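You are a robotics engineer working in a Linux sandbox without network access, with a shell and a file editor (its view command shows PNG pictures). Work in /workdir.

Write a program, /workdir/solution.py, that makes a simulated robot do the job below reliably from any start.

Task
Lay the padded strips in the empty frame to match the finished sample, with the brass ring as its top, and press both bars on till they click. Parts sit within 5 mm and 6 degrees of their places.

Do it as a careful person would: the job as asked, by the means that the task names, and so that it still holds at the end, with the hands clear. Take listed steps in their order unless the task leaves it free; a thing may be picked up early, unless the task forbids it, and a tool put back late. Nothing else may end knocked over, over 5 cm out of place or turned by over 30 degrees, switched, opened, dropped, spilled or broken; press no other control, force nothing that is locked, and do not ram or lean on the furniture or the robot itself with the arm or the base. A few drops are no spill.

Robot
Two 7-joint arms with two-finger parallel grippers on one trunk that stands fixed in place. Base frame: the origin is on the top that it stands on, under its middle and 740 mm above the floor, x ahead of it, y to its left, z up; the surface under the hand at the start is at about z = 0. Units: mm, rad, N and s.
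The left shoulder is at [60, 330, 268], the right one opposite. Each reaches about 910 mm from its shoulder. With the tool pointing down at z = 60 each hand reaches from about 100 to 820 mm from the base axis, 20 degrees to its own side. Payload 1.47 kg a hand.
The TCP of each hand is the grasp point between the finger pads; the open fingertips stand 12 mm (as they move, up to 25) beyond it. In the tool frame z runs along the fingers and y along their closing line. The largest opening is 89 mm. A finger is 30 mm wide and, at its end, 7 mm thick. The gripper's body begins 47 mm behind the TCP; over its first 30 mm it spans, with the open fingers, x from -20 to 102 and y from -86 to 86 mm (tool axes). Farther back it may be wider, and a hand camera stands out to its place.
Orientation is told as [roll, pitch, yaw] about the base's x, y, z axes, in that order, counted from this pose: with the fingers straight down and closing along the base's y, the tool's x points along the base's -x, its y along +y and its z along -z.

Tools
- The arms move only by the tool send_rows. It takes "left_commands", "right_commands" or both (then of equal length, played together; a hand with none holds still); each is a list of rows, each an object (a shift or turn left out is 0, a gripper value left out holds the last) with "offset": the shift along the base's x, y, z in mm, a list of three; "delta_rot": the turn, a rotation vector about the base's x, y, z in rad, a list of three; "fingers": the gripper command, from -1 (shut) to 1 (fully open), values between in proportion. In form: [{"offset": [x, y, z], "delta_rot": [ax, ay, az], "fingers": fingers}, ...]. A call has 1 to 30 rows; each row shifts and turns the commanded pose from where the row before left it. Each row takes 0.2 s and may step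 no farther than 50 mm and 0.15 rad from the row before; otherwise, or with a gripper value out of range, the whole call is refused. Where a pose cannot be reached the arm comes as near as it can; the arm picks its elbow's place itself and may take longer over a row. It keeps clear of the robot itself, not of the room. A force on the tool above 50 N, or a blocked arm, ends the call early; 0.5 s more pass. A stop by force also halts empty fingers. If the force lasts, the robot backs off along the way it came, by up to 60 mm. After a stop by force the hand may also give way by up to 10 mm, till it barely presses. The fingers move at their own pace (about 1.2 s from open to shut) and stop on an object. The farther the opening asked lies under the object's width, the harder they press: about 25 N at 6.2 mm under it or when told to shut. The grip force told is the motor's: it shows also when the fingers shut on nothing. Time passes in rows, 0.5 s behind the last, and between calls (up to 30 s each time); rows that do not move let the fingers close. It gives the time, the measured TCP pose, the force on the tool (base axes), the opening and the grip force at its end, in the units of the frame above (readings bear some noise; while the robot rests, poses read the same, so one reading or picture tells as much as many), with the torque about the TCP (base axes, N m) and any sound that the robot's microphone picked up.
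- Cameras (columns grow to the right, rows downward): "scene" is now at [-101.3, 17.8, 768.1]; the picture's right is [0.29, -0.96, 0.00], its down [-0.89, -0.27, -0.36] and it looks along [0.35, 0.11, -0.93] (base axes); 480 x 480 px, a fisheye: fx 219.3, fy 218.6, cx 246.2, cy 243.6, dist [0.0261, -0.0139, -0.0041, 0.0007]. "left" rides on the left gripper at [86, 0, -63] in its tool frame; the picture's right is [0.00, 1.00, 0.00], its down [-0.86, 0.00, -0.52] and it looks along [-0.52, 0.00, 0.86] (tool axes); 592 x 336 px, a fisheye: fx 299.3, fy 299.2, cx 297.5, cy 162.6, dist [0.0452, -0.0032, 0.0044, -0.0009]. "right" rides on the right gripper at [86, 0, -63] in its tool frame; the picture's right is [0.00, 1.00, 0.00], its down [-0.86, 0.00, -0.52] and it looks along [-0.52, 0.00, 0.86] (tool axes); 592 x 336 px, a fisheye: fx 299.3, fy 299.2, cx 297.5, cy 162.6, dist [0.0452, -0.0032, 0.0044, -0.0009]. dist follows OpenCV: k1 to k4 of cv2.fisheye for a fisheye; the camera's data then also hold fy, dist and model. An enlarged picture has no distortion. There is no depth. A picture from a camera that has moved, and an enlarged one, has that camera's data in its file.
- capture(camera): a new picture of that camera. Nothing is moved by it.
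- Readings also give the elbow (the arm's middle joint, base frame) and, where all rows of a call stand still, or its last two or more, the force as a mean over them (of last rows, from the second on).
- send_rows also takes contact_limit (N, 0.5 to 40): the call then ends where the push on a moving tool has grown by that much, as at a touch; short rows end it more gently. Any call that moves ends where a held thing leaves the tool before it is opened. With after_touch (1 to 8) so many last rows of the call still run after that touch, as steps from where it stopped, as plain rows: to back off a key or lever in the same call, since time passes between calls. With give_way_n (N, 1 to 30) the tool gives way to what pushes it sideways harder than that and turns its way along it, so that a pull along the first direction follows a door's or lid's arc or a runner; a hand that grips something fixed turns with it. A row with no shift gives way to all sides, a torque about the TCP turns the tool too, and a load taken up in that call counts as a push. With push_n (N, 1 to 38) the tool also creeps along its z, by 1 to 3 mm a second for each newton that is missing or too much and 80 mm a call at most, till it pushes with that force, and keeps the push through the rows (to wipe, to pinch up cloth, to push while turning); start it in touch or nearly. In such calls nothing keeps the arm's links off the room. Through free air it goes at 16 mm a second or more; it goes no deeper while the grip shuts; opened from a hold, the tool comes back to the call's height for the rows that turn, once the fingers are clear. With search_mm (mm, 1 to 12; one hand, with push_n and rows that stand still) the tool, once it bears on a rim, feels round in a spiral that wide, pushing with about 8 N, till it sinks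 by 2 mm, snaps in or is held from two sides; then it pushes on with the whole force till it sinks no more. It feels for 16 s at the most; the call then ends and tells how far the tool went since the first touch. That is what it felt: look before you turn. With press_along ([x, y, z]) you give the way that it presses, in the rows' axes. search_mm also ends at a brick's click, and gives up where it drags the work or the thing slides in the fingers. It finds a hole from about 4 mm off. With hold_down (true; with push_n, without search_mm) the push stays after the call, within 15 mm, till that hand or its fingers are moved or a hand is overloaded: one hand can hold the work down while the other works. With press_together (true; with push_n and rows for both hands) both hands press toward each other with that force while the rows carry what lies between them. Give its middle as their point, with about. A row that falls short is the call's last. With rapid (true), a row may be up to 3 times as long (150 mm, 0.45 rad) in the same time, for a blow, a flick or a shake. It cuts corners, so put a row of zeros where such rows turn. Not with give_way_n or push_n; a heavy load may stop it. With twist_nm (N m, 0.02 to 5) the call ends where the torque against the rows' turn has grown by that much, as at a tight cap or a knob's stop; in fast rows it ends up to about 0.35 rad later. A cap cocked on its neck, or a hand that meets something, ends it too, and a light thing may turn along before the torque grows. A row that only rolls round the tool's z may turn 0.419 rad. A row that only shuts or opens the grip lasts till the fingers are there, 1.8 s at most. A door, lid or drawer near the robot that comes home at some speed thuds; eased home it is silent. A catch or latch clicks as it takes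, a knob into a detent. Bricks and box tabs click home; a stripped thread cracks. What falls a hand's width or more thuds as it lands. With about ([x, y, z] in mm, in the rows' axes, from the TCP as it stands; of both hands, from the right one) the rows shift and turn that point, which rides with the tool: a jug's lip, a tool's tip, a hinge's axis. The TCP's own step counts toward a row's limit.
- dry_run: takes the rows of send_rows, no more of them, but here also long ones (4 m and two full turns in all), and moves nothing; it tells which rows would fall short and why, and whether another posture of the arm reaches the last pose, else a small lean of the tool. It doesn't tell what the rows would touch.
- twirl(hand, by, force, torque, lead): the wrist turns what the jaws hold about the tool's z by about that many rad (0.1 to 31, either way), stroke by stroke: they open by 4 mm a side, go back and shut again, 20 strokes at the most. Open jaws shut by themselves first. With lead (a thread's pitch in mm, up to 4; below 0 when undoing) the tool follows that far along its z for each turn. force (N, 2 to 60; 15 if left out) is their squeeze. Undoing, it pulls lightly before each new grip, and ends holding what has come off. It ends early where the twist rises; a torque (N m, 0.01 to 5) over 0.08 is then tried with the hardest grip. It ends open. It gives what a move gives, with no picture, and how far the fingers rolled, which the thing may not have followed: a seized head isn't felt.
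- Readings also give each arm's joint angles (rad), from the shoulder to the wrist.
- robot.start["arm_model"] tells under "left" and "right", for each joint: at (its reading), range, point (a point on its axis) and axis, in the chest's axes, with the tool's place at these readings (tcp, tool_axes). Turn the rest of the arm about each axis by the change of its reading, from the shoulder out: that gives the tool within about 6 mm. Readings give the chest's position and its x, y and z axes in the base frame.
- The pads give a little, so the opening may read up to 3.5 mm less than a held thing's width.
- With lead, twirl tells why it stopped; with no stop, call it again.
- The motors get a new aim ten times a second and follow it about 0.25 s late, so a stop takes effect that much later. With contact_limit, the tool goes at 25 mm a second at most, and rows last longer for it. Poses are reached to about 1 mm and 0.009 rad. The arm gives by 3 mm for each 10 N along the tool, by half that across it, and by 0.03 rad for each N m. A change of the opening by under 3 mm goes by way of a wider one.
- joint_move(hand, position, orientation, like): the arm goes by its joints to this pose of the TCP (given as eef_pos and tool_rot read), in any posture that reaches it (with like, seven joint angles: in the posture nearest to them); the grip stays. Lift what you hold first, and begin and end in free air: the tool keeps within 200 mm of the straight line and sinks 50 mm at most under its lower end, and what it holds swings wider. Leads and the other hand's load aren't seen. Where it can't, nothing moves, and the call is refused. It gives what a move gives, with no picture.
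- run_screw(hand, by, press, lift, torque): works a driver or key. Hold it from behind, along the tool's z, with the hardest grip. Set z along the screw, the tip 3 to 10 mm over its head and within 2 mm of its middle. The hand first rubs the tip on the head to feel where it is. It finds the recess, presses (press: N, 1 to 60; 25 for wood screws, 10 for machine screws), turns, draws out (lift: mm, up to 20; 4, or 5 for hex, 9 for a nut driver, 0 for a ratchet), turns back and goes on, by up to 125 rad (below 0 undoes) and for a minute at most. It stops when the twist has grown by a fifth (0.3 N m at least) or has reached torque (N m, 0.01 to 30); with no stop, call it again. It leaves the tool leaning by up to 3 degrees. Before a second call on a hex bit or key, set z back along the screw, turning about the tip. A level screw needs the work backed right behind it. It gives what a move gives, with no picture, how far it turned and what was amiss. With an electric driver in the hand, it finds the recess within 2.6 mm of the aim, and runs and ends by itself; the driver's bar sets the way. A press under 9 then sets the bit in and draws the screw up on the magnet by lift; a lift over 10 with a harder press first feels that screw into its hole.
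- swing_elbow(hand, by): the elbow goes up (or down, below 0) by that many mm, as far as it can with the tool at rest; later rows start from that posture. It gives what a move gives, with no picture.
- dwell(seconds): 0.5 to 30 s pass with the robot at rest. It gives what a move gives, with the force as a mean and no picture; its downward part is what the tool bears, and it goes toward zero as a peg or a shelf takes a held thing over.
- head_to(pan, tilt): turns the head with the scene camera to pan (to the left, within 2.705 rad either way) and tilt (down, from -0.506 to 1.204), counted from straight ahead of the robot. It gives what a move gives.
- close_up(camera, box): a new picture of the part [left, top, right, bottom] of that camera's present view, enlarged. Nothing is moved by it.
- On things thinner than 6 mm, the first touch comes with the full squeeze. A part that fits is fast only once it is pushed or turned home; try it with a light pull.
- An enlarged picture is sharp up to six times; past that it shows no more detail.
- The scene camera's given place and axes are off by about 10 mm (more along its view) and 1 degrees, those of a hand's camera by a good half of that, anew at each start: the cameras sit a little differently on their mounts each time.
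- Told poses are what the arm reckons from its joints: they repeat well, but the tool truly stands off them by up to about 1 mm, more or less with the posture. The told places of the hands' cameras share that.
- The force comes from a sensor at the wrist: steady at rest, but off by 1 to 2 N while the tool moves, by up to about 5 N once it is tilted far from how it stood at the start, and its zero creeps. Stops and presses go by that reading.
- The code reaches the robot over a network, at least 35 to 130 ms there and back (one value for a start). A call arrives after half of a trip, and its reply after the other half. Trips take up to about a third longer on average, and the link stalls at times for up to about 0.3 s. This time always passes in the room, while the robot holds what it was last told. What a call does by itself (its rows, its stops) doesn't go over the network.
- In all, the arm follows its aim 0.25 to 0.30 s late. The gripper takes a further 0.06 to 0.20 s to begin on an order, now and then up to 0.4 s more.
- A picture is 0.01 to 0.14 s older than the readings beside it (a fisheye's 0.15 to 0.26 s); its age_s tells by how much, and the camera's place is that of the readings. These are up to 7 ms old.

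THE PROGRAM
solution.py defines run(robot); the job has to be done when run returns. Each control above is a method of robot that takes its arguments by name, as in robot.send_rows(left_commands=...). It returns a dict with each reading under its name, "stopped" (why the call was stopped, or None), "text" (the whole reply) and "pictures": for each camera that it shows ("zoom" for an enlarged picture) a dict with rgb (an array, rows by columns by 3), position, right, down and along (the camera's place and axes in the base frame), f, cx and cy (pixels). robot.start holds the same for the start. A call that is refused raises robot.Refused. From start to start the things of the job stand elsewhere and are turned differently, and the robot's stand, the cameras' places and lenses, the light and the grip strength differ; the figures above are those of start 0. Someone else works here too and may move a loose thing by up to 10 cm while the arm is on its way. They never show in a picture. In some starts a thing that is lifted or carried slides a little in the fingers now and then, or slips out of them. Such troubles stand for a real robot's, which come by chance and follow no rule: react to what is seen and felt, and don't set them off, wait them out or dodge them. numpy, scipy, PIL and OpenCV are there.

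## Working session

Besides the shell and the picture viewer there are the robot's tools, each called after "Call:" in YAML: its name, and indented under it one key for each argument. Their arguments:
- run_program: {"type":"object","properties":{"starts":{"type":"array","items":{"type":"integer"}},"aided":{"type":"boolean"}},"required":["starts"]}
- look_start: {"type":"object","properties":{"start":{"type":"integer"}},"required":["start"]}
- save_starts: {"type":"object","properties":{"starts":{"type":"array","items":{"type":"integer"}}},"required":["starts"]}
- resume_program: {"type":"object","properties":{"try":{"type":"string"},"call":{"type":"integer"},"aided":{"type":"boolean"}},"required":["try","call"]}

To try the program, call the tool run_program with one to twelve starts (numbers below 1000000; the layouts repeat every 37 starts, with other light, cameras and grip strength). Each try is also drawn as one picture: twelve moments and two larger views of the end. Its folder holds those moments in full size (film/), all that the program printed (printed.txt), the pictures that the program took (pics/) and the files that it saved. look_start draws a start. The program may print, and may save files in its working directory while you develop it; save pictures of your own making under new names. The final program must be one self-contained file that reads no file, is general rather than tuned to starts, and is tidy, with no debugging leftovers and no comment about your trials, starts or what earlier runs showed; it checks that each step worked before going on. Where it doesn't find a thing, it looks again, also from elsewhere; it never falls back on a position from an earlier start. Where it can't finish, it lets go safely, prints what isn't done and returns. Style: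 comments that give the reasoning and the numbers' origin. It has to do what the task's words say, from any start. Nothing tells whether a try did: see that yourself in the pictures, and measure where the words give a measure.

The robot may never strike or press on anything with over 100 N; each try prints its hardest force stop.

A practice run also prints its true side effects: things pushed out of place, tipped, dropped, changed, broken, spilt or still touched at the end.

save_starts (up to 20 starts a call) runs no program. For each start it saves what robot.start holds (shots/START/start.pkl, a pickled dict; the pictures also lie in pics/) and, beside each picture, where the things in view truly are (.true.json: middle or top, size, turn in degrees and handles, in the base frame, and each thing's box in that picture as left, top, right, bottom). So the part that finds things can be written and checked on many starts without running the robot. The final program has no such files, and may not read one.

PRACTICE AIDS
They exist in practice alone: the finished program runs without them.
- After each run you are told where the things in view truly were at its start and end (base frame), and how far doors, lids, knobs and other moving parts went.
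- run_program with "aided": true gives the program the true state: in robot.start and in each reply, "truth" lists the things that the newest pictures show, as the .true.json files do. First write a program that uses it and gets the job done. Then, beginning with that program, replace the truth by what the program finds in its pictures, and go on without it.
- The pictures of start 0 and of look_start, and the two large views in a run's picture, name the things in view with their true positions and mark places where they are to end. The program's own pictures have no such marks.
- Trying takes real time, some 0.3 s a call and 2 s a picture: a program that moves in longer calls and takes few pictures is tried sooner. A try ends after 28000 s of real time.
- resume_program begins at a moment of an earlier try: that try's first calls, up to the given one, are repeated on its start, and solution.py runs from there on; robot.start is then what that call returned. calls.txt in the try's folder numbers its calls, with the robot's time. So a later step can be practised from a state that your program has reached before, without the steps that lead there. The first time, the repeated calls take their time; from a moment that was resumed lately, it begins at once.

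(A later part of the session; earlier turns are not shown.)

```bash
cd /workdir && grep -n "    def \|^def \|^class " solution.py | sed -n 95,230p
```

```text
903:    def likeness(self, view):
919:    def weigh(self, p, R, length):
940:    def climb(self, fit, spread, rounds):
947:        def changed(x):
967:    def fit(self, length):
977:        def slack(fit):
999:def fit_patch(views, part, guess, length):
1006:def face(view, part, pose, side):
1015:def checks(part, colours, shown):
1024:def top_agrees(view, part, pose):
1038:def backing_odds(view, part, pose):
1055:def belief_in(part, R):
1062:def bar_section(views, part, patch):
1105:def fit_lying(views, part, patch, grounds):
1130:class Blob:
1138:class Chart:
1143:    def __init__(self, views, low, high):
1159:    def classed(self, colour, seen):
1182:    def disc(self, radius):
1185:    def within(self, pose, half, margin=0.0):
1188:    def at(self, image, points):
1192:    def blobs(self, colour, allowed):
1218:    def fullest_band(xy):
1227:    def find_frame(self):
1247:    def find_table(self):
1253:        def edge(across, along):
1267:def frame_edges(view, frame, reach, covered=()):
1296:def slid(frame, by):
1300:def fit_frame(view, guess, covered=()):
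1315:def fit_mount(views, guess):
1338:def cabin():
1360:def find_sample(view):
1371:def read_sample(view):
1384:    def on_easel(ray):
1392:    def unevenness(x, lay):
1408:    def seam_darkness(lay):
1442:class Grasp:
1454:def load_of(part, held):
1461:def best_offset(half):
1466:def near_any(point, places):
1470:def lifted(tool, by):
1475:class Job:
1476:    def __init__(self, robot):
1487:    def scene(self, box=None):
1493:    def block_sample(self, view, margin=18):
1496:    def read_the_sample(self):
1520:    def survey(self):
1542:    def calibrate(self, arm):
1579:    def calibrate_scene(self):
1595:    def spot_frame(self, source):
1613:    def check_frame(self, arm, view):
1628:    def look_at_frame(self):
1643:    def blobs(self, chart, colour):
1659:    def assign(self, chart, parts):
1678:    def resurvey(self):
1691:    def search(self, part):
1719:    def view_for(self, part, arm):
1729:    def look_at(self, part, margin=20.0, opposite=None):
1769:    def place_of(self, part):
1772:    def in_frame(self, point):
1775:    def guesses(self, part, view):
1791:    def locate(self, part, view):
1810:    def exchange(self, part, fit):
1821:    def find(self, part):
1835:    def mirage(part, why):
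1841:    def measure(self, part):
1873:    def slot_tools(self, part, held):
1877:    def overlooks(self, tool):
1884:    def way_in(self, arm, part, held):
1898:    def placers(self, part):
1904:    def holds(part, pose, skew):
1940:    def crowding(self, part, tools, openings):
1950:    def best_grasp(self, part, pose=None, skews=(0, 0.3, 0.6)):
1977:    def take(self, part):
2019:    def check_grip(grasp, part):
2039:    def push(self, part, level, pushes, gap, newtons):
2076:    def shove(self, part):
2090:    def shift_frame(self):
2116:    def free_table(self, points):
2126:    def occupied(self, part):
2137:    def room(free):
2142:    def approach(self, grasp, part):
2155:    def let_go(self, part, pose):
2160:    def still_held(self, grasp, part):
2164:    def in_hand(self, grasp, part, view):
2186:    def free_spots(self, grasp, part, axes):
2215:    def set_down(self, grasp, part):
2227:        def outcome(spot):
2230:        def handy(spot):
2260:    def over_frame(self, grasp, part):
2285:    def check_hold(self, grasp, part, view):
2311:    def room_for_tips(self, grasp, tool):
2319:    def free_sides(self, part):
2324:    def lay_strip(self, grasp, part):
2367:    def lower(grasp, part, floor, height):
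2381:    def nearly_home(self, part):
2392:    def push_home(self, arm, part):
2419:    def press(self, arm, point, newtons):
2429:    def press_home(self, arm, part, clicks):
2457:    def fit_bar(self, grasp, part):
2482:    def prepare(self):
2498:    def step(self):
2515:    def left_over(self):
2518:    def recover(self):
2535:    def attempt(self, action):
2545:    def work(self):
2555:    def release_here(self):
2563:    def leave(self):
2573:def run(robot):
```

```bash
cd /workdir && sed -n 2255,2582p solution.py
```

```text
            arm.move(arm.aim.shifted(turn(Z, spot[2]) @ Y * -way * SWEEP + 2 * Z), step=4)
        arm.move(lifted(arm.aim, 20), lifted(arm.aim, 20).shifted(Z * 50), step=20)

    # ------------------------------------------------------------------------ laying

    def over_frame(self, grasp, part):
        """Carries the part over the frame and measures both; gives the pose that lays it."""
        arm = grasp.arm
        for _ in range(3):
            way = self.way_in(arm, part, grasp.held)
            if way is None:
                break
            arm.travel(way[0])
            self.still_held(grasp, part)
            view, hover = arm.look(), arm.aim
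            held = self.check_hold(grasp, part, view)
            if held is None:
                part.doubts += 1
                grasp.slid, grasp.direct = True, False
                raise Trouble(f"{part} doesn't sit in the fingers as it was taken")
            grasp.held, arm.load = held, load_of(part, held)
            # Held near its end, the hand's own small turns would swing the other end too far.
            if abs(held.p[0]) > 0.7 * part.half[0] + 2:
                break
            view.block_box(hover @ held, -part.half - 2, part.half + 2)
            if self.check_frame(arm, view):
                return max(self.slot_tools(part, held), key=lambda t: t.R[:, 1] @ way[1].R[:, 1])
        grasp.direct = False
        raise Trouble(f"{part} can't be laid as it is held, or the frame isn't where it was")

    def check_hold(self, grasp, part, view):
        """How the part sits in the hand, or None. A slide is believed once two views show it."""
        arm, hover, pale = grasp.arm, grasp.arm.aim, part.colour in CHECKS
        # The first four put the part's end against something else than the felt.
        asides = [hover.shifted(hover.R @ by) for by in ((110, 0, 0), (0, 150, 0), (0, -150, 0),
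                                                         (-230, 0, 0), (70, 0, 0), (0, 0, -80))]
        poses = [p for p, gap in zip(asides, arm.feasible(asides, arm.opening)[1]) if gap > 5]
        # Pale cloth in the hand's shadow hardly shows against the felt, so it isn't tried there.
        poses = [None] * (not pale) + poses
        # One that has pitched between the pads still fits a level hold by about 0.55.
        need = 0.3 if pale else max(0.3, 0.62 - 0.1 * part.doubts)
        seen, best = [grasp.held], (need, None)
        for k, pose in enumerate(poses):
            if pose:
                arm.move(pose)
                view = arm.look()
            self.still_held(grasp, part)
            sure, held = self.in_hand(grasp, part, view)
            if sure > 0.3:
                if any(abs(held.p[0] - other.p[0]) < 3 for other in seen):
                    best = max(best, (sure, held), key=lambda b: b[0])
                seen.append(held)
            if best[1] and best[0] > (0.6 if pale else 0.75) - 0.05 * k:
                break
        return best[1]

    def room_for_tips(self, grasp, tool):
        """How far over the pose tool the fingertips stay just above the strips that lie there."""
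        reach = fingertip(grasp.width) + grasp.arm.tip_error
        tips = tool([(x, s * (grasp.width / 2 + 3.5), reach) for x in (-15, 15) for s in (1, -1)])
        over_strips = any(box_distance((self.frame @ p.slot).inv()(tips)[:, :2], -p.half[:2],
                                       p.half[:2]).min() < 2 for p in self.parts if p.done)
        return (TOP + 1.0 - tips[:, 2].min()) * over_strips

    def free_sides(self, part):
        """The ways along and across a strip's place in which nothing has been laid yet."""
        away, axis = self.frame.R @ self.lay @ (-1, 1, 0), self.frame.R @ part.slot.R[:, 0]
        return axis * (axis @ away), away - axis * (axis @ away)

    def lay_strip(self, grasp, part):
        arm = grasp.arm
        home = self.over_frame(grasp, part)
        rise = max(1.2, self.room_for_tips(grasp, home))
        along, across = self.free_sides(part)
        against_rail = (self.frame.R @ part.slot.p) @ across > INNER - WIDE
        # After a misfit it starts farther off, to sweep home whatever stuck out into its place;
        # but toward a rail's pegs there are only 5.5 mm, so the middle of that is tried first.
        aside, by_pegs = ((ASIDE, 3.2), (9, 4.2), (16, 2))[part.misfits % 3]
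        by_along, by_across = (
            way * (by_pegs if against_rail and abs(way @ self.frame.R[:, 1]) > 0.5 else aside)
            for way in (along, across))
        start = home.shifted(by_along + by_across)
        arm.move(start.shifted(Z * 60), start.shifted(Z * (HIGH + 8)))
        part.misfits += 1
        if against_rail:
            # The gap is hardly wider than the strip. The rail is lower than the strips, so this
            # one is first slid against them over it; then its leading end is dipped, to meet
            # the end rail while the other end still clears the one opposite.
            step = RAIL - FLOOR
            high = self.lower(grasp, part, start.shifted(Z * step), max(rise - step, 2.5))
            level = home.shifted(by_along - OVERRUN * across + Z * (step + high))
            arm.move(level, step=2)
            arm.settle(level)
            middle = Pose(self.frame(part.slot.p))
            dip = turn(np.cross(along, Z), DIP / part.half[0])
            dipped = middle @ Pose(R=dip) @ middle.inv() @ home
            # It no longer presses on its neighbours, or it would drag the frame along by them.
            end = dipped.shifted(Z * max(DIP + high - 0.5, self.room_for_tips(grasp, dipped))
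                                 - 2 * OVERRUN * along)
            lag = (arm.aim.p - arm.pose.p) * (1, 1, 0)
            end = end.shifted(Z * self.lower(grasp, part, end.shifted(by_along + lag), 0))
        else:
            high = self.lower(grasp, part, start, rise)
            end = home.shifted(Z * high - OVERRUN * (along + across))
        arm.move(end, step=2)
        arm.settle(end)
        self.still_held(grasp, part)
        arm.grip(grasp.width + 7)
        self.let_go(part, self.frame @ part.slot)
        self.press_home(arm, part, arm.clicks)

    @staticmethod
    def lower(grasp, part, floor, height):
        """Lowers the held part to that height over the pose floor; gives where it is left."""
        arm = grasp.arm
        if arm.feel(floor.shifted(Z * height), 3.0):
            return height
        met = arm.pose.p[2] - floor.p[2]
        # Rails and strips stand 8 to 18 mm over the felt. A touch much lower than that only
        # means that the part hangs low in the fingers; a higher one, that it hangs aslant.
        if met > HIGH + 1:
            grasp.slid, grasp.direct = True, False
        if met > 4.5:
            raise Trouble(f"{part} met something {met:.1f} mm too high")
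        return max(height, met + 1)

    def nearly_home(self, part):
        """Whether the part lies flat in its place, or a strip so near that no finger fits in."""
        off = (self.frame @ part.slot).inv() @ part.pose
        if not upright(off) or abs(off.p[2]) > 3:
            return False
        if part.is_bar:
            return np.abs(off.p).max() < 3 and abs(np.sin(off.yaw)) < 0.04
        along, across = np.array(self.free_sides(part)) @ (part.pose.p - self.frame(part.slot.p))
        skew = np.sin(2 * off.yaw) / 2 if part.is_square else np.sin(off.yaw)
        return -3 < along < part.half[0] and -3 < across < 25 and abs(skew) < 0.35

    def push_home(self, arm, part):
        """Pushes a strip into its place with the shut fingers, from the side and then the end."""
        along, across = self.free_sides(part)
        tool = max(self.slot_tools(part, Pose(Z * (fingertip(0) + HIGH / 2 - DEPTH), DOWN)),
                   key=lambda t: t.R[:, 1] @ arm.pose.R[:, 1]).shifted(Z * arm.tip_error)
        corners = part.pose(box_points(-part.half, part.half)) - self.frame(part.slot.p)
        # In line with an outermost strip there may stand a peg; the fingers pass outside it.
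        outward = (self.frame.R @ part.slot.p) @ across
        past_peg = across * np.sign(outward) * 9 * (abs(outward) > INNER - WIDE)
        # The shut fingertips measure 14 by 30 mm.
        for way, half, finger, abreast in (
                (across, part.half[1], 7, along * (corners.mean(0) @ along)),
                (along, part.half[0], 15, past_peg)):
            out = (corners @ way).max() - half
            if out > 1.5:
                end = tool.shifted(abreast + way * (half + finger - OVERRUN))
                start = end.shifted(way * (out + 4))
                arm.travel(lifted(start, 40))
                arm.grip(0)
                if arm.feel(start, 3.0):
                    arm.move(end, step=3)
                    arm.settle(end)
                elif out > 5:
                    # Less than that may be the error of the look alone.
                    raise Trouble(f"the fingers didn't get down beside {part}")
                arm.move(arm.aim.shifted(way * 2), lifted(arm.aim.shifted(way * 2), 40))

    def press(self, arm, point, newtons):
        """Presses on a point with the shut fingertips; gives how much higher it felt it."""
        touch = Pose(point + Z * (fingertip(0) + arm.tip_error), straight_down(arm.pose))
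        above = lifted(touch, 14)
        if np.linalg.norm((arm.pose.p - touch.p)[:2]) > 2 or arm.opening > 2:
            arm.move(Pose((*arm.aim.p[:2], max(above.p[2], arm.aim.p[2] + 9)), arm.aim.R), above)
            arm.grip(0)
        arm.feel(lifted(touch, -3 - 0.4 * newtons), newtons, step=2.0)
        return arm.pose.p[2] - touch.p[2]

    def press_home(self, arm, part, clicks):
        """Presses on a part that lies in its place, and calls it done if it lies as it should."""
        place = self.frame @ part.slot
        if part.is_bar:
            # Free of the fingers, it centres itself on the pegs as it is pressed.
            for side, newtons in ((0, 10.0), (1, 25.0), (-1, 25.0), (0, 25.0)):
                # Over a peg, or as near to it as the arm reaches.
                points = place([(side * x, 0, BAR[2] / 2 - SNAP) for x in (PEG_ALONG, 55, 30, 0)])
                gaps = arm.feasible([Pose(p + Z * fingertip(0), arm.aim.R) for p in points], 0)[1]
                proud = self.press(arm, points[np.argmax([*(gaps[:-1] > 0), True])], newtons)
                part.clicked |= arm.clicks > clicks
                # Still on top of a peg, it isn't forced; but a click can jolt the hand back as far.
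                if abs(proud) < 2 if part.clicked else abs(proud) > PEG - 3:
                    break
            if not part.clicked:
                print(f"no click was heard from {part}")
        else:
            # A light touch tells whether it lies on the felt; a firm one frees it if it's wedged.
            proud = self.press(arm, place(Z * HIGH / 2), 3.0)
            if proud > 1.5:
                proud = self.press(arm, place(Z * HIGH / 2), 12.0)
        part.done = abs(proud) < 2
        arm.move(arm.aim.shifted(Z * 8), arm.aim.shifted(Z * 55), opening=32)
        if not part.done:
            part.fell |= part.is_bar
            raise Trouble(f"{part} doesn't lie flat in its place: its top is off by {proud:.1f} mm")
        part.pose = place

    def fit_bar(self, grasp, part):
        arm, clicks, part.clicked = grasp.arm, grasp.arm.clicks, False
        home = self.over_frame(grasp, part)
        middle = self.frame @ part.slot
        arm.move(home.shifted(Z * 50), home.shifted(Z * (PEG + 5)))
        # The pegs' chamfers catch it from 1.3 mm off. If it comes down on their tops instead,
        # it is tried that much to each side and turned each way, as along, across and yaw.
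        singly = [s * np.array(by) for by in ((0, 1.1, 0), (1.4, 0, 0), (0, 0, 0.014))
                  for s in (1, -1)]
        for by in [(0, 0, 0), *singly, *box_points((-1.6, -1.3, 0), (1.6, 1.3, 0))[::2]]:
            above = (slid(middle, by) @ middle.inv() @ home).shifted(Z * (PEG + 2.5))
            arm.move(arm.aim.shifted(Z * (above.p[2] - arm.aim.p[2])), above)
            arm.settle(above)
            arm.feel(arm.aim.shifted(Z * -PEG), 8.0, step=1.5)
            self.still_held(grasp, part)
            if arm.pose.p[2] - home.p[2] < PEG - 3:
                break
        else:
            raise Trouble(f"{part} doesn't find the pegs")
        arm.grip(grasp.width + 10)
        self.let_go(part, middle)
        self.press_home(arm, part, clicks)

    # ------------------------------------------------------------------------ the whole

    def prepare(self):
        """Reads the sample, finds the frame and the parts, and fits the cameras to them."""
        if not self.furniture:
            # Nothing is known of the room yet, but straight up from the start the way is free.
            for arm in self.arms:
                arm.joint_move(PARKED)
        self.read_the_sample()
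        self.survey()
        if not self.spot_frame(self.chart):
            raise Trouble("the frame can't be found")
        for arm in sorted(self.arms, key=lambda a: -np.linalg.norm(a.shoulder - self.frame.p)):
            self.calibrate(arm)
        self.calibrate_scene()
        self.resurvey()
        self.ready = True

    def step(self):
        """The next thing to do, from what is known now."""
        grasp = self.holding
        if not self.ready:
            self.prepare()
        elif grasp is None and not self.placers(self.left_over()[0]):
            self.shift_frame()
        elif grasp is None:
            self.take(self.left_over()[0])
        elif not grasp.direct or grasp.tries > 1:
            # After two failures in one hold, the hold itself is in doubt.
            grasp.slid |= grasp.tries > 1
            self.set_down(grasp, grasp.part)
        else:
            grasp.tries += 1
            (self.fit_bar if grasp.part.is_bar else self.lay_strip)(grasp, grasp.part)

    def left_over(self):
        return [part for part in self.parts if not part.done]

    def recover(self):
        """After trouble: a lost part is written off, and the hands go up out of the clutter."""
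        grasp = self.holding
        if grasp:
            # Fingers that have lost their part need a moment to shut.
            grasp.arm.call("dwell", seconds=0.5)
            if grasp.arm.opening < grasp.width - 5:
                fell_at = grasp.arm.pose @ grasp.held
                self.let_go(grasp.part, Pose.flat(*fell_at.p[:2], 13, fell_at.yaw))
                grasp.part.fell = True
        for arm in self.arms:
            if arm.pose.p[2] < 95:
                arm.move(arm.aim.shifted(Z * (100 - arm.aim.p[2])), step=15, contact_limit=20)
            if not self.ready:
                # The scene camera is needed next.
                arm.park()

    def attempt(self, action):
        """Tells whether the action went through; if not, says why and makes the hands safe."""
        for next_action in (action, self.recover):
            try:
                next_action()
                return next_action is action
            except FAILURES as why:
                print(why)
        return False

    def work(self):
        """Steps on until all is done, or until STEPS in a row have finished no part."""
        fruitless = 0
        while (self.left_over() or not self.ready) and fruitless < STEPS:
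            before = len(self.left_over())
            self.attempt(self.step)
            fruitless += 1 if self.ready else STEPS / 4
            if len(self.left_over()) < before:
                fruitless = 0

    def release_here(self):
        """Lowers what is held onto whatever lies under it and lets go."""
        grasp, arm = self.holding, self.holding.arm
        arm.feel(Pose((*arm.aim.p[:2], 20), arm.aim.R), 3.0)
        arm.grip(grasp.width + 12)
        self.let_go(grasp.part, None)
        self.recover()

    def leave(self):
        """Puts down what is still held and takes both hands away."""
        if self.holding:
            self.attempt(lambda: self.set_down(self.holding, self.holding.part))
        if self.holding:
            self.attempt(self.release_here)
        for arm in self.arms:
            self.attempt(arm.park)


def run(robot):
    job = Job(robot)
    job.work()
    job.leave()
    if not job.ready:
        print("Not done: the sample or the frame couldn't be made out, so nothing was laid.")
    elif job.left_over():
        print("Not done:", ", ".join(map(str, job.left_over())))
    else:
        print("All strips are laid and both bars are on.")
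```

```bash
cd /workdir && for r in runs/04[2-5]_start*; do n=$(basename $r); grep -A7 "lay <" $r/printed.txt | grep -B0 -A7 "tight=True" | grep -E "lay <|level|end <|press|TROUBLE" | sed "s/^/$n /" | cut -c1-170; done | head -150
```

```text
042_start111  825 #567 lay <347.3 310.4 44.9|-0.000 0.006 3.128> rise=5.57 tight=True aside=3.50
042_start111  832 #573 level <349.4 309.8 55.6|0.000 0.011 3.128> want=[350.5 310 55.4] force=[-0.8 0.7 -0.6]
042_start111  836 #576 end <343.8 310.1 56.5|-0.002 0.099 3.128> want=[343.6 310.4 56.4] force=[-0.5 0.6 -0.8] turn=[-0.001 -0 -0]
042_start111  842 #580 press 3.00 high=-0.20 force=[-1 0.6 0]
042_start111  867 #597 lay <424.9 196.6 45.2|0.000 0.011 1.557> rise=5.27 tight=True aside=3.50
042_start111  874 #603 level <424.8 199.5 56.7|0.007 0.012 1.560> want=[424.5 200.1 55.7] force=[0.2 0.9 -1]
042_start111  876 #605 end <424.7 193.3 52.6|0.000 -0.070 1.560> want=[424.9 193.4 52.8] force=[-0.8 0.8 -1.2] turn=[0.002 0.001 -0.003]
042_start111  882 #609 press 3.00 high=0.00 force=[-0.8 0.7 -0.3]
042_start113  919 #638 lay <358.6 -85.1 43.5|0.000 -0.001 3.138> rise=6.24 tight=True aside=3.50
042_start113  926 #644 level <361.5 -85.6 53.9|0.000 0.004 3.140> want=[361.8 -85.5 54] force=[0.1 0.4 -0.1]
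042_start113  928 #646 end <355.2 -84.7 55.1|0.000 0.089 3.140> want=[355.1 -85 55.1] force=[0.1 0.5 -0.1] turn=[-0 -0.003 -0.002]
042_start113  934 #650 press 3.00 high=0.10 force=[-0.2 0.6 0.7]
042_start113  955 #665 lay <435.9 -199.9 44.2|0.000 0.003 1.570> rise=5.54 tight=True aside=3.50
042_start113  963 #671 level <435.2 -196.8 53.9|0.005 0.000 1.571> want=[435.6 -196.4 54.7] force=[0.1 0.3 0]
042_start113  966 #674 end <435.6 -202.8 51.7|-0.003 -0.082 1.573> want=[435.9 -203 51.8] force=[0.2 2 0.2] turn=[-0.002 0.003 -0.003]
042_start113  972 #678 press 3.00 high=0.00 force=[-0.3 0.1 0.8]
042_start117  798 #550 lay <373.4 -85.0 44.6|0.000 0.002 -3.133> rise=5.48 tight=True aside=3.50
042_start117  802 #553 level <376.6 -85.2 54.9|-0.002 0.000 -3.135> want=[376.6 -85.4 55.1] force=[0.9 -0.6 -0.5]
042_start117  804 #555 end <370.1 -84.9 56.4|0.000 0.096 -3.135> want=[369.8 -85.1 56.1] force=[1 -0.4 -0.2] turn=[0 0.001 0.002]
042_start117  810 #559 press 3.00 high=0.20 force=[0.1 -0.7 0.6]
042_start117  835 #577 lay <452.3 -140.6 43.6|-0.000 -0.004 -1.562> rise=6.53 tight=True aside=3.50
042_start117  842 #583 level <452.2 -137.0 54.3|0.001 0.000 -1.561> want=[451.8 -137.1 54.1] force=[0.7 -0.7 -0.4]
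042_start117  847 #588 end <452.7 -144.3 56.7|-0.007 0.080 -1.569> want=[452.3 -143.9 55.9] force=[0.5 -0.6 -0.4] turn=[-0 -0.007 0.006]
042_start117  853 #592 press 3.00 high=4.00 force=[0.6 -0.7 -0.2]
042_start117  854 #593 press 12.00 high=3.90 force=[0.4 -1 0.8]
042_start117  856 #594 TROUBLE the teal piece of 192 mm doesn't lie flat in its place: its top is off by 3.9 mm
042_start117  923 #635 lay <451.8 -120.6 45.0|-0.000 0.006 -1.555> rise=5.11 tight=True aside=9
042_start117  930 #641 level <450.9 -111.3 55.1|-0.000 0.003 -1.553> want=[451.3 -111.7 55.5] force=[0.8 -0.8 -0.5]
042_start117  936 #646 end <451.6 -124.4 58.7|0.000 0.087 -1.555> want=[451.8 -124.1 59] force=[0.6 -1.1 0.2] turn=[0.003 -0 -0]
042_start117  942 #650 press 3.00 high=0.20 force=[0 -0.8 0.1]
042_start120  773 #538 lay <344.2 -84.7 44.6|-0.001 -0.000 3.065> rise=5.56 tight=True aside=3.50
042_start120  780 #544 level <347.8 -85.1 57.5|-0.005 0.003 3.065> want=[347.4 -85.3 57.7] force=[-0.6 0.2 -0.1]
042_start120  783 #547 end <340.3 -84.1 58.4|0.000 0.089 3.067> want=[340.6 -84.4 58.7] force=[-0.8 0.4 1.5] turn=[0.001 -0.004 -0.002]
042_start120  790 #551 press 3.00 high=0.00 force=[-0.8 0.1 0.3]
042_start120  814 #568 lay <415.7 -204.4 44.8|0.000 0.007 1.495> rise=5.40 tight=True aside=3.50
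042_start120  822 #574 level <414.9 -200.9 55.9|-0.003 0.005 1.496> want=[415.5 -200.9 55.3] force=[0 0.2 0.4]
042_start120  826 #579 end <415.9 -207.4 53.5|0.004 -0.075 1.493> want=[415.5 -207.6 53.6] force=[-1.3 2.1 2] turn=[0.001 -0.003 0.002]
042_start120  832 #583 press 3.00 high=0.10 force=[-0.9 -0.1 0.6]
042_start126  782 #545 lay <334.7 279.2 44.2|-0.000 0.001 3.135> rise=6.10 tight=True aside=3.50
042_start126  787 #548 level <338.2 278.8 54.6|-0.002 0.000 3.133> want=[337.9 278.8 54.7] force=[-0.7 -0.3 0.1]
042_start126  791 #553 end <330.7 279.4 55.3|0.005 0.098 3.133> want=[331.1 279.3 55.7] force=[-0.8 -0.3 0] turn=[0.005 0.004 0.003]
042_start126  797 #557 press 3.00 high=0.10 force=[-1.2 -0.5 1.3]
042_start126  821 #575 lay <411.1 219.7 45.0|-0.001 0.004 -1.580> rise=5.29 tight=True aside=3.50
042_start126  828 #581 level <410.6 223.7 55.0|-0.000 0.002 -1.578> want=[410.7 223.2 55.5] force=[0 -0.4 0.4]
042_start126  832 #586 end <411.2 216.4 56.6|0.000 0.094 -1.583> want=[411 216.3 57.2] force=[-0.6 -0.6 0] turn=[-0.006 0 0.003]
042_start126  838 #590 press 3.00 high=0.00 force=[-1 -0.4 0.9]
042_start129  927 #601 lay <344.9 -209.5 44.1|0.000 0.005 -3.106> rise=5.78 tight=True aside=3.50
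042_start129  931 #604 level <347.9 -209.8 54.3|0.003 0.009 -3.105> want=[348.1 -209.8 54.6] force=[-0.8 0.4 -0.5]
042_start129  936 #609 end <341.2 -210.0 55.9|-0.002 0.096 -3.108> want=[341.3 -209.7 56.3] force=[-1 -2.7 0.1] turn=[-0.001 -0.002 0.002]
042_start129  942 #613 press 3.00 high=0.00 force=[-1.4 0.4 0.4]
042_start129  968 #631 lay <424.1 -263.9 45.1|0.000 0.003 -1.532> rise=4.76 tight=True aside=3.50
042_start129  976 #637 level <423.2 -260.8 56.1|0.000 0.004 -1.532> want=[423.6 -260.4 55.6] force=[-1 0.7 -0.5]
042_start129  980 #642 end <424.6 -267.6 57.5|0.003 0.086 -1.531> want=[424.3 -267.3 57.4] force=[-0.8 0.9 -0.5] turn=[0.001 0.003 -0]
042_start129  986 #646 press 3.00 high=0.00 force=[-1 0.6 0.3]
042_start133  780 #545 lay <279.7 -85.4 44.1|-0.000 0.006 0.058> rise=5.85 tight=True aside=3.50
042_start133  787 #551 level <283.5 -85.1 55.0|0.000 0.000 0.054> want=[282.9 -85.7 54.6] force=[-0.4 0.4 -0.3]
042_start133  789 #553 end <276.5 -85.9 52.4|0.002 -0.091 0.054> want=[276.3 -85.7 52.3] force=[0.8 0.1 -0.2] turn=[-0.002 0.004 0.004]
042_start133  795 #557 press 3.00 high=0.00 force=[-0.2 0.2 0.3]
042_start133  821 #577 lay <397.4 -136.5 44.0|-0.000 0.005 -1.517> rise=5.95 tight=True aside=3.50
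042_start133  828 #582 level <397.0 -133.3 54.7|-0.002 0.004 -1.518> want=[396.8 -133 54.5] force=[-0.2 0.3 -0.5]
042_start133  832 #587 end <397.2 -139.2 56.7|0.002 0.087 -1.510> want=[397.6 -139.8 56.2] force=[-0.2 0.4 -0.3] turn=[0.001 0.003 -0.007]
042_start133  838 #591 press 3.00 high=0.10 force=[-0.5 0.3 0.2]
042_start137  760 #534 lay <357.7 215.3 43.9|-0.000 0.001 -3.135> rise=6.12 tight=True aside=3.50
042_start137  765 #537 level <360.6 215.2 54.3|-0.002 0.000 -3.135> want=[360.9 214.9 54.4] force=[0.6 -0.1 -0.1]
042_start137  767 #539 end <353.9 215.3 55.5|-0.002 0.093 -3.133> want=[354.1 215.2 55.5] force=[0 -0.1 -0.5] turn=[-0.001 -0.001 -0.002]
042_start137  773 #543 press 3.00 high=0.00 force=[0.4 0 0.1]
042_start137  825 #579 lay <436.7 102.0 45.0|0.000 0.010 1.580> rise=5.19 tight=True aside=3.50
042_start137  830 #582 level <436.6 105.5 55.2|0.000 0.011 1.580> want=[436.3 105.5 55.5] force=[0.5 -0.1 -0.4]
042_start137  832 #584 end <436.9 98.7 52.5|0.000 -0.071 1.579> want=[436.8 98.8 52.6] force=[0.5 1.1 -0.3] turn=[0.002 0 0.001]
042_start137  838 #588 press 3.00 high=0.00 force=[0.2 0.3 0.2]
042_start138  827 #595 lay <357.1 -169.9 44.2|0.001 0.003 3.063> rise=6.04 tight=True aside=3.50
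042_start138  834 #601 level <359.6 -170.2 55.2|-0.002 0.003 3.061> want=[360.3 -170.6 54.7] force=[0.1 -0.7 -0.3]
042_start138  839 #606 end <354.1 -169.6 56.1|-0.002 0.098 3.060> want=[353.5 -169.7 55.8] force=[-1.3 -2.2 1.3] turn=[-0.002 0.003 0.003]
042_start138  845 #610 press 3.00 high=-0.10 force=[-0.3 -0.6 0.1]
042_start138  868 #626 lay <426.3 -289.4 43.8|0.000 0.006 1.497> rise=6.38 tight=True aside=3.50
042_start138  874 #632 level <427.1 -285.9 53.5|0.000 0.002 1.496> want=[426.1 -285.9 54.3] force=[0.3 -0.3 -0.2]
042_start138  876 #634 end <426.2 -292.4 51.7|-0.002 -0.079 1.496> want=[426 -292.5 51.4] force=[0 0.1 -0.3] turn=[-0.001 0.002 0.001]
042_start138  882 #638 press 3.00 high=0.00 force=[-0.6 -0.6 0.7]
042_start140  738 #529 lay <314.5 -68.8 44.2|-0.000 0.003 0.001> rise=6.13 tight=True aside=3.50
042_start140  745 #535 level <318.0 -69.1 54.0|0.000 0.000 0.002> want=[317.7 -69.2 54.7] force=[-0.3 -0.1 -0.7]
042_start140  748 #538 end <311.4 -69.0 52.5|0.000 -0.089 0.002> want=[311.1 -68.8 52.3] force=[2.2 -0.3 -1.1] turn=[-0 -0.001 -0.001]
042_start140  754 #542 press 3.00 high=0.10 force=[-0.3 -0.1 0.3]
042_start140  780 #560 lay <429.7 -126.7 45.2|-0.000 0.001 -1.571> rise=5.06 tight=True aside=3.50
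042_start140  784 #563 level <429.1 -123.2 55.8|-0.004 -0.002 -1.571> want=[429.3 -123.2 55.7] force=[-0.2 -0.2 -0.7]
042_start140  789 #568 end <430.1 -130.1 57.8|-0.002 0.087 -1.571> want=[429.7 -130.1 57.4] force=[-0.4 0 -0.8] turn=[-0.002 -0.001 0]
042_start140  796 #572 press 3.00 high=0.00 force=[-0.3 0 -0.1]
042_start143  866 #599 lay <373.1 319.0 43.4|0.000 0.001 -3.124> rise=6.72 tight=True aside=3.50
042_start143  873 #605 level <376.4 319.1 53.8|-0.002 -0.004 -3.130> want=[376.3 318.7 53.9] force=[0.3 0.4 -0.2]
042_start143  875 #607 end <369.6 319.0 55.1|-0.002 0.096 -3.124> want=[369.6 318.9 55] force=[0.8 -0.1 -0.1] turn=[-0.002 0.002 -0]
042_start143  881 #611 press 3.00 high=0.00 force=[0.4 0.3 0.3]
042_start143  905 #629 lay <453.2 264.5 43.9|-0.000 -0.001 -1.545> rise=6.24 tight=True aside=3.50
042_start143  908 #631 TROUBLE the teal piece of 192 mm met something 18.8 mm too high
042_start143 1034 #708 lay <453.1 206.1 43.5|-0.000 0.002 1.586> rise=5.83 tight=True aside=9
042_start143 1041 #714 level <452.1 215.2 57.0|-0.005 0.005 1.585> want=[452.5 215.1 56.9] force=[-0.1 -0.5 0.7]
042_start143 1047 #718 end <453.2 203.1 54.1|-0.002 -0.080 1.590> want=[453.1 203.1 54] force=[0.4 -0.2 0] turn=[0.001 0.002 -0.003]
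042_start143 1054 #722 press 3.00 high=0.30 force=[-0.5 -0.7 1.1]
044_start123  781 #551 lay <319.9 315.4 44.9|-0.000 0.005 -0.017> rise=6.01 tight=True aside=3.50
044_start123  786 #554 level <323.1 315.0 55.2|0.000 0.004 -0.016> want=[323.1 314.9 55.4] force=[0.1 -0.3 -0.1]
044_start123  790 #559 end <315.8 315.4 53.4|-0.001 -0.089 -0.010> want=[316.4 315.4 53] force=[2.6 -2.2 1.7] turn=[0.002 0.001 -0.007]
044_start123  796 #563 press 3.00 high=0.00 force=[0 -0.6 0.5]
044_start123  830 #586 lay <433.7 255.2 44.4|-0.000 0.003 -1.582> rise=5.93 tight=True aside=3.50
044_start123  836 #590 level <433.2 258.7 54.9|-0.002 0.001 -1.579> want=[433.4 258.7 54.9] force=[-0.1 -1.2 -1.3]
044_start123  840 #595 end <433.7 253.0 57.1|0.002 0.085 -1.581> want=[433.7 251.8 56.6] force=[-0.1 -1.1 -1.4] turn=[0.002 0.002 -0]
044_start123  846 #599 press 3.00 high=3.80 force=[0 -1.4 -1.1]
044_start123  847 #600 press 12.00 high=2.50 force=[0.2 -1.4 -1.1]
044_start123  848 #601 TROUBLE the teal piece of 192 mm doesn't lie flat in its place: its top is off by 2.5 mm
044_start201  867 #585 lay <358.6 165.7 44.8|0.000 0.003 -3.139> rise=5.41 tight=True aside=3.50
044_start201  875 #591 level <361.8 165.2 55.5|0.001 0.005 -3.140> want=[361.8 165.3 55.3] force=[0.1 0.2 0.4]
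044_start201  879 #596 end <355.4 166.7 56.4|0.004 0.091 -3.138> want=[355 165.7 56.3] force=[-0.1 -0.2 0.3] turn=[0.004 -0.005 -0.001]
044_start201  886 #600 press 3.00 high=-0.10 force=[0.1 0.2 1]
044_start201  944 #639 lay <435.8 109.2 44.5|0.000 0.006 -1.573> rise=5.38 tight=True aside=3.50
044_start201  949 #642 level <435.5 112.4 55.2|0.002 0.005 -1.572> want=[435.4 112.7 55] force=[0.5 -0.2 -0.3]
044_start201  954 #647 end <435.9 106.0 56.4|0.002 0.087 -1.571> want=[435.8 105.8 56.8] force=[-0.6 -0.1 -0.5] turn=[0.002 0.002 -0.002]
044_start201  960 #651 press 3.00 high=0.00 force=[-0.8 0.1 0.5]
044_start203 1018 #647 lay <349.5 -184.0 43.9|0.001 0.004 -3.093> rise=6.24 tight=True aside=3.50
044_start203 1025 #653 level <352.5 -184.1 54.5|0.000 0.003 -3.098> want=[352.8 -184.3 54.4] force=[-0.3 0.6 0.2]
044_start203 1030 #658 end <345.7 -183.9 56.1|0.007 0.094 -3.094> want=[346 -184.1 55.5] force=[-0.2 0.5 0.3] turn=[0.006 -0.003 0.001]
044_start203 1036 #662 press 3.00 high=0.20 force=[-0.4 0.7 1.1]
044_start203 1062 #680 lay <429.5 -238.1 44.3|-0.000 0.003 -1.524> rise=5.76 tight=True aside=3.50
044_start203 1067 #684 level <428.6 -234.5 54.9|-0.002 0.002 -1.522> want=[428.9 -234.7 54.8] force=[-0.1 0.8 0.6]
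044_start203 1072 #689 end <429.0 -241.8 56.8|-0.000 0.089 -1.517> want=[429.6 -241.5 56.6] force=[-0.4 2.1 0.8] turn=[-0.002 -0 -0.007]
044_start203 1078 #693 press 3.00 high=-0.10 force=[0 0.7 1.1]
044_start204  757 #542 lay <359.9 -94.8 44.7|-0.000 0.002 -3.127> rise=5.69 tight=True aside=3.50
044_start204  761 #545 level <362.9 -95.0 54.9|-0.002 0.004 -3.126> want=[363.1 -95.2 55.2] force=[-0.3 0.8 0.1]
044_start204  766 #550 end <356.1 -94.7 56.1|-0.005 0.096 -3.124> want=[356.3 -94.9 56.1] force=[-0.4 0.1 0.1] turn=[-0.005 0.001 -0.004]
044_start204  772 #554 press 3.00 high=-0.20 force=[-0.6 0.3 0.9]
044_start204  798 #573 lay <439.5 -150.7 44.2|-0.000 0.003 -1.555> rise=6.19 tight=True aside=3.50
044_start204  802 #576 level <439.1 -147.1 54.5|-0.002 0.000 -1.558> want=[439.1 -147.2 54.7] force=[-0.3 0.8 -0.1]
044_start204  806 #581 end <439.6 -154.4 56.3|-0.002 0.087 -1.559> want=[439.6 -154 56.4] force=[-0.4 1.1 0.1] turn=[-0.001 -0.002 0.004]
044_start204  812 #585 press 3.00 high=-0.20 force=[-0.7 0.6 0.8]
044_start213  810 #556 lay <358.5 -85.0 43.8|0.000 0.001 -3.139> rise=6.21 tight=True aside=3.50
044_start213  817 #562 level <361.4 -84.8 54.1|0.002 -0.002 -3.140> want=[361.7 -85.4 54.3] force=[-0.4 -0.2 -0.5]
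044_start213  819 #564 end <355.2 -85.2 55.6|0.002 0.094 3.141> want=[354.9 -85 55.4] force=[-0.1 0 -0.3] turn=[0.002 0 0.003]
044_start213  825 #568 press 3.00 high=-0.20 force=[-0.5 0.2 0.5]
044_start213  847 #583 lay <436.7 -199.4 44.1|-0.000 -0.000 1.569> rise=5.96 tight=True aside=3.50
044_start213  851 #585 TROUBLE the teal piece of 192 mm met something 5.3 mm too high
044_start213  856 #590 lay <436.5 -199.6 44.1|0.000 -0.002 1.570> rise=5.93 tight=True aside=9
044_start213  860 #592 TROUBLE the teal piece of 192 mm met something 4.8 mm too high
044_start213  898 #617 lay <436.3 -198.8 45.5|-0.000 0.007 1.576> rise=4.64 tight=True aside=16
044_start213  903 #620 level <435.7 -182.7 55.9|-0.002 0.010 1.574> want=[435.8 -182.8 56] force=[0.2 0.1 -0.2]
044_start213  909 #625 end <435.3 -202.8 53.6|-0.003 -0.073 1.575> want=[436.3 -202.1 53.1] force=[0 0.9 0.6] turn=[0.003 0.003 0.001]
044_start213  915 #629 press 3.00 high=0.00 force=[-0.6 0.7 0.9]
044_start214  724 #520 lay <314.3 -68.4 45.0|-0.000 0.005 -0.003> rise=5.23 tight=True aside=3.50
044_start214  729 #524 level <317.5 -69.0 55.5|-0.000 0.005 -0.002> want=[317.5 -68.8 55.5] force=[0.6 0.2 0.4]
044_start214  733 #528 end <310.6 -68.2 54.7|-0.004 -0.091 -0.007> want=[310.8 -68.3 54.8] force=[0.6 -0.9 1.1] turn=[0.003 0.003 0.004]
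044_start214  739 #532 press 3.00 high=0.00 force=[0.4 0.1 1.1]
044_start214  764 #551 lay <428.9 -126.4 43.9|-0.001 0.001 -1.576> rise=6.24 tight=True aside=3.50
044_start214  771 #557 level <428.4 -122.9 54.5|-0.002 0.000 -1.580> want=[428.5 -122.9 54.4] force=[0.7 -0.1 0.4]
044_start214  776 #562 end <428.6 -130.3 56.0|0.002 0.086 -1.578> want=[428.8 -129.7 56.2] force=[0.3 0.6 0.4] turn=[-0.002 0.002 0.003]
044_start214  782 #566 press 3.00 high=0.20 force=[0.6 0.1 0.9]
```

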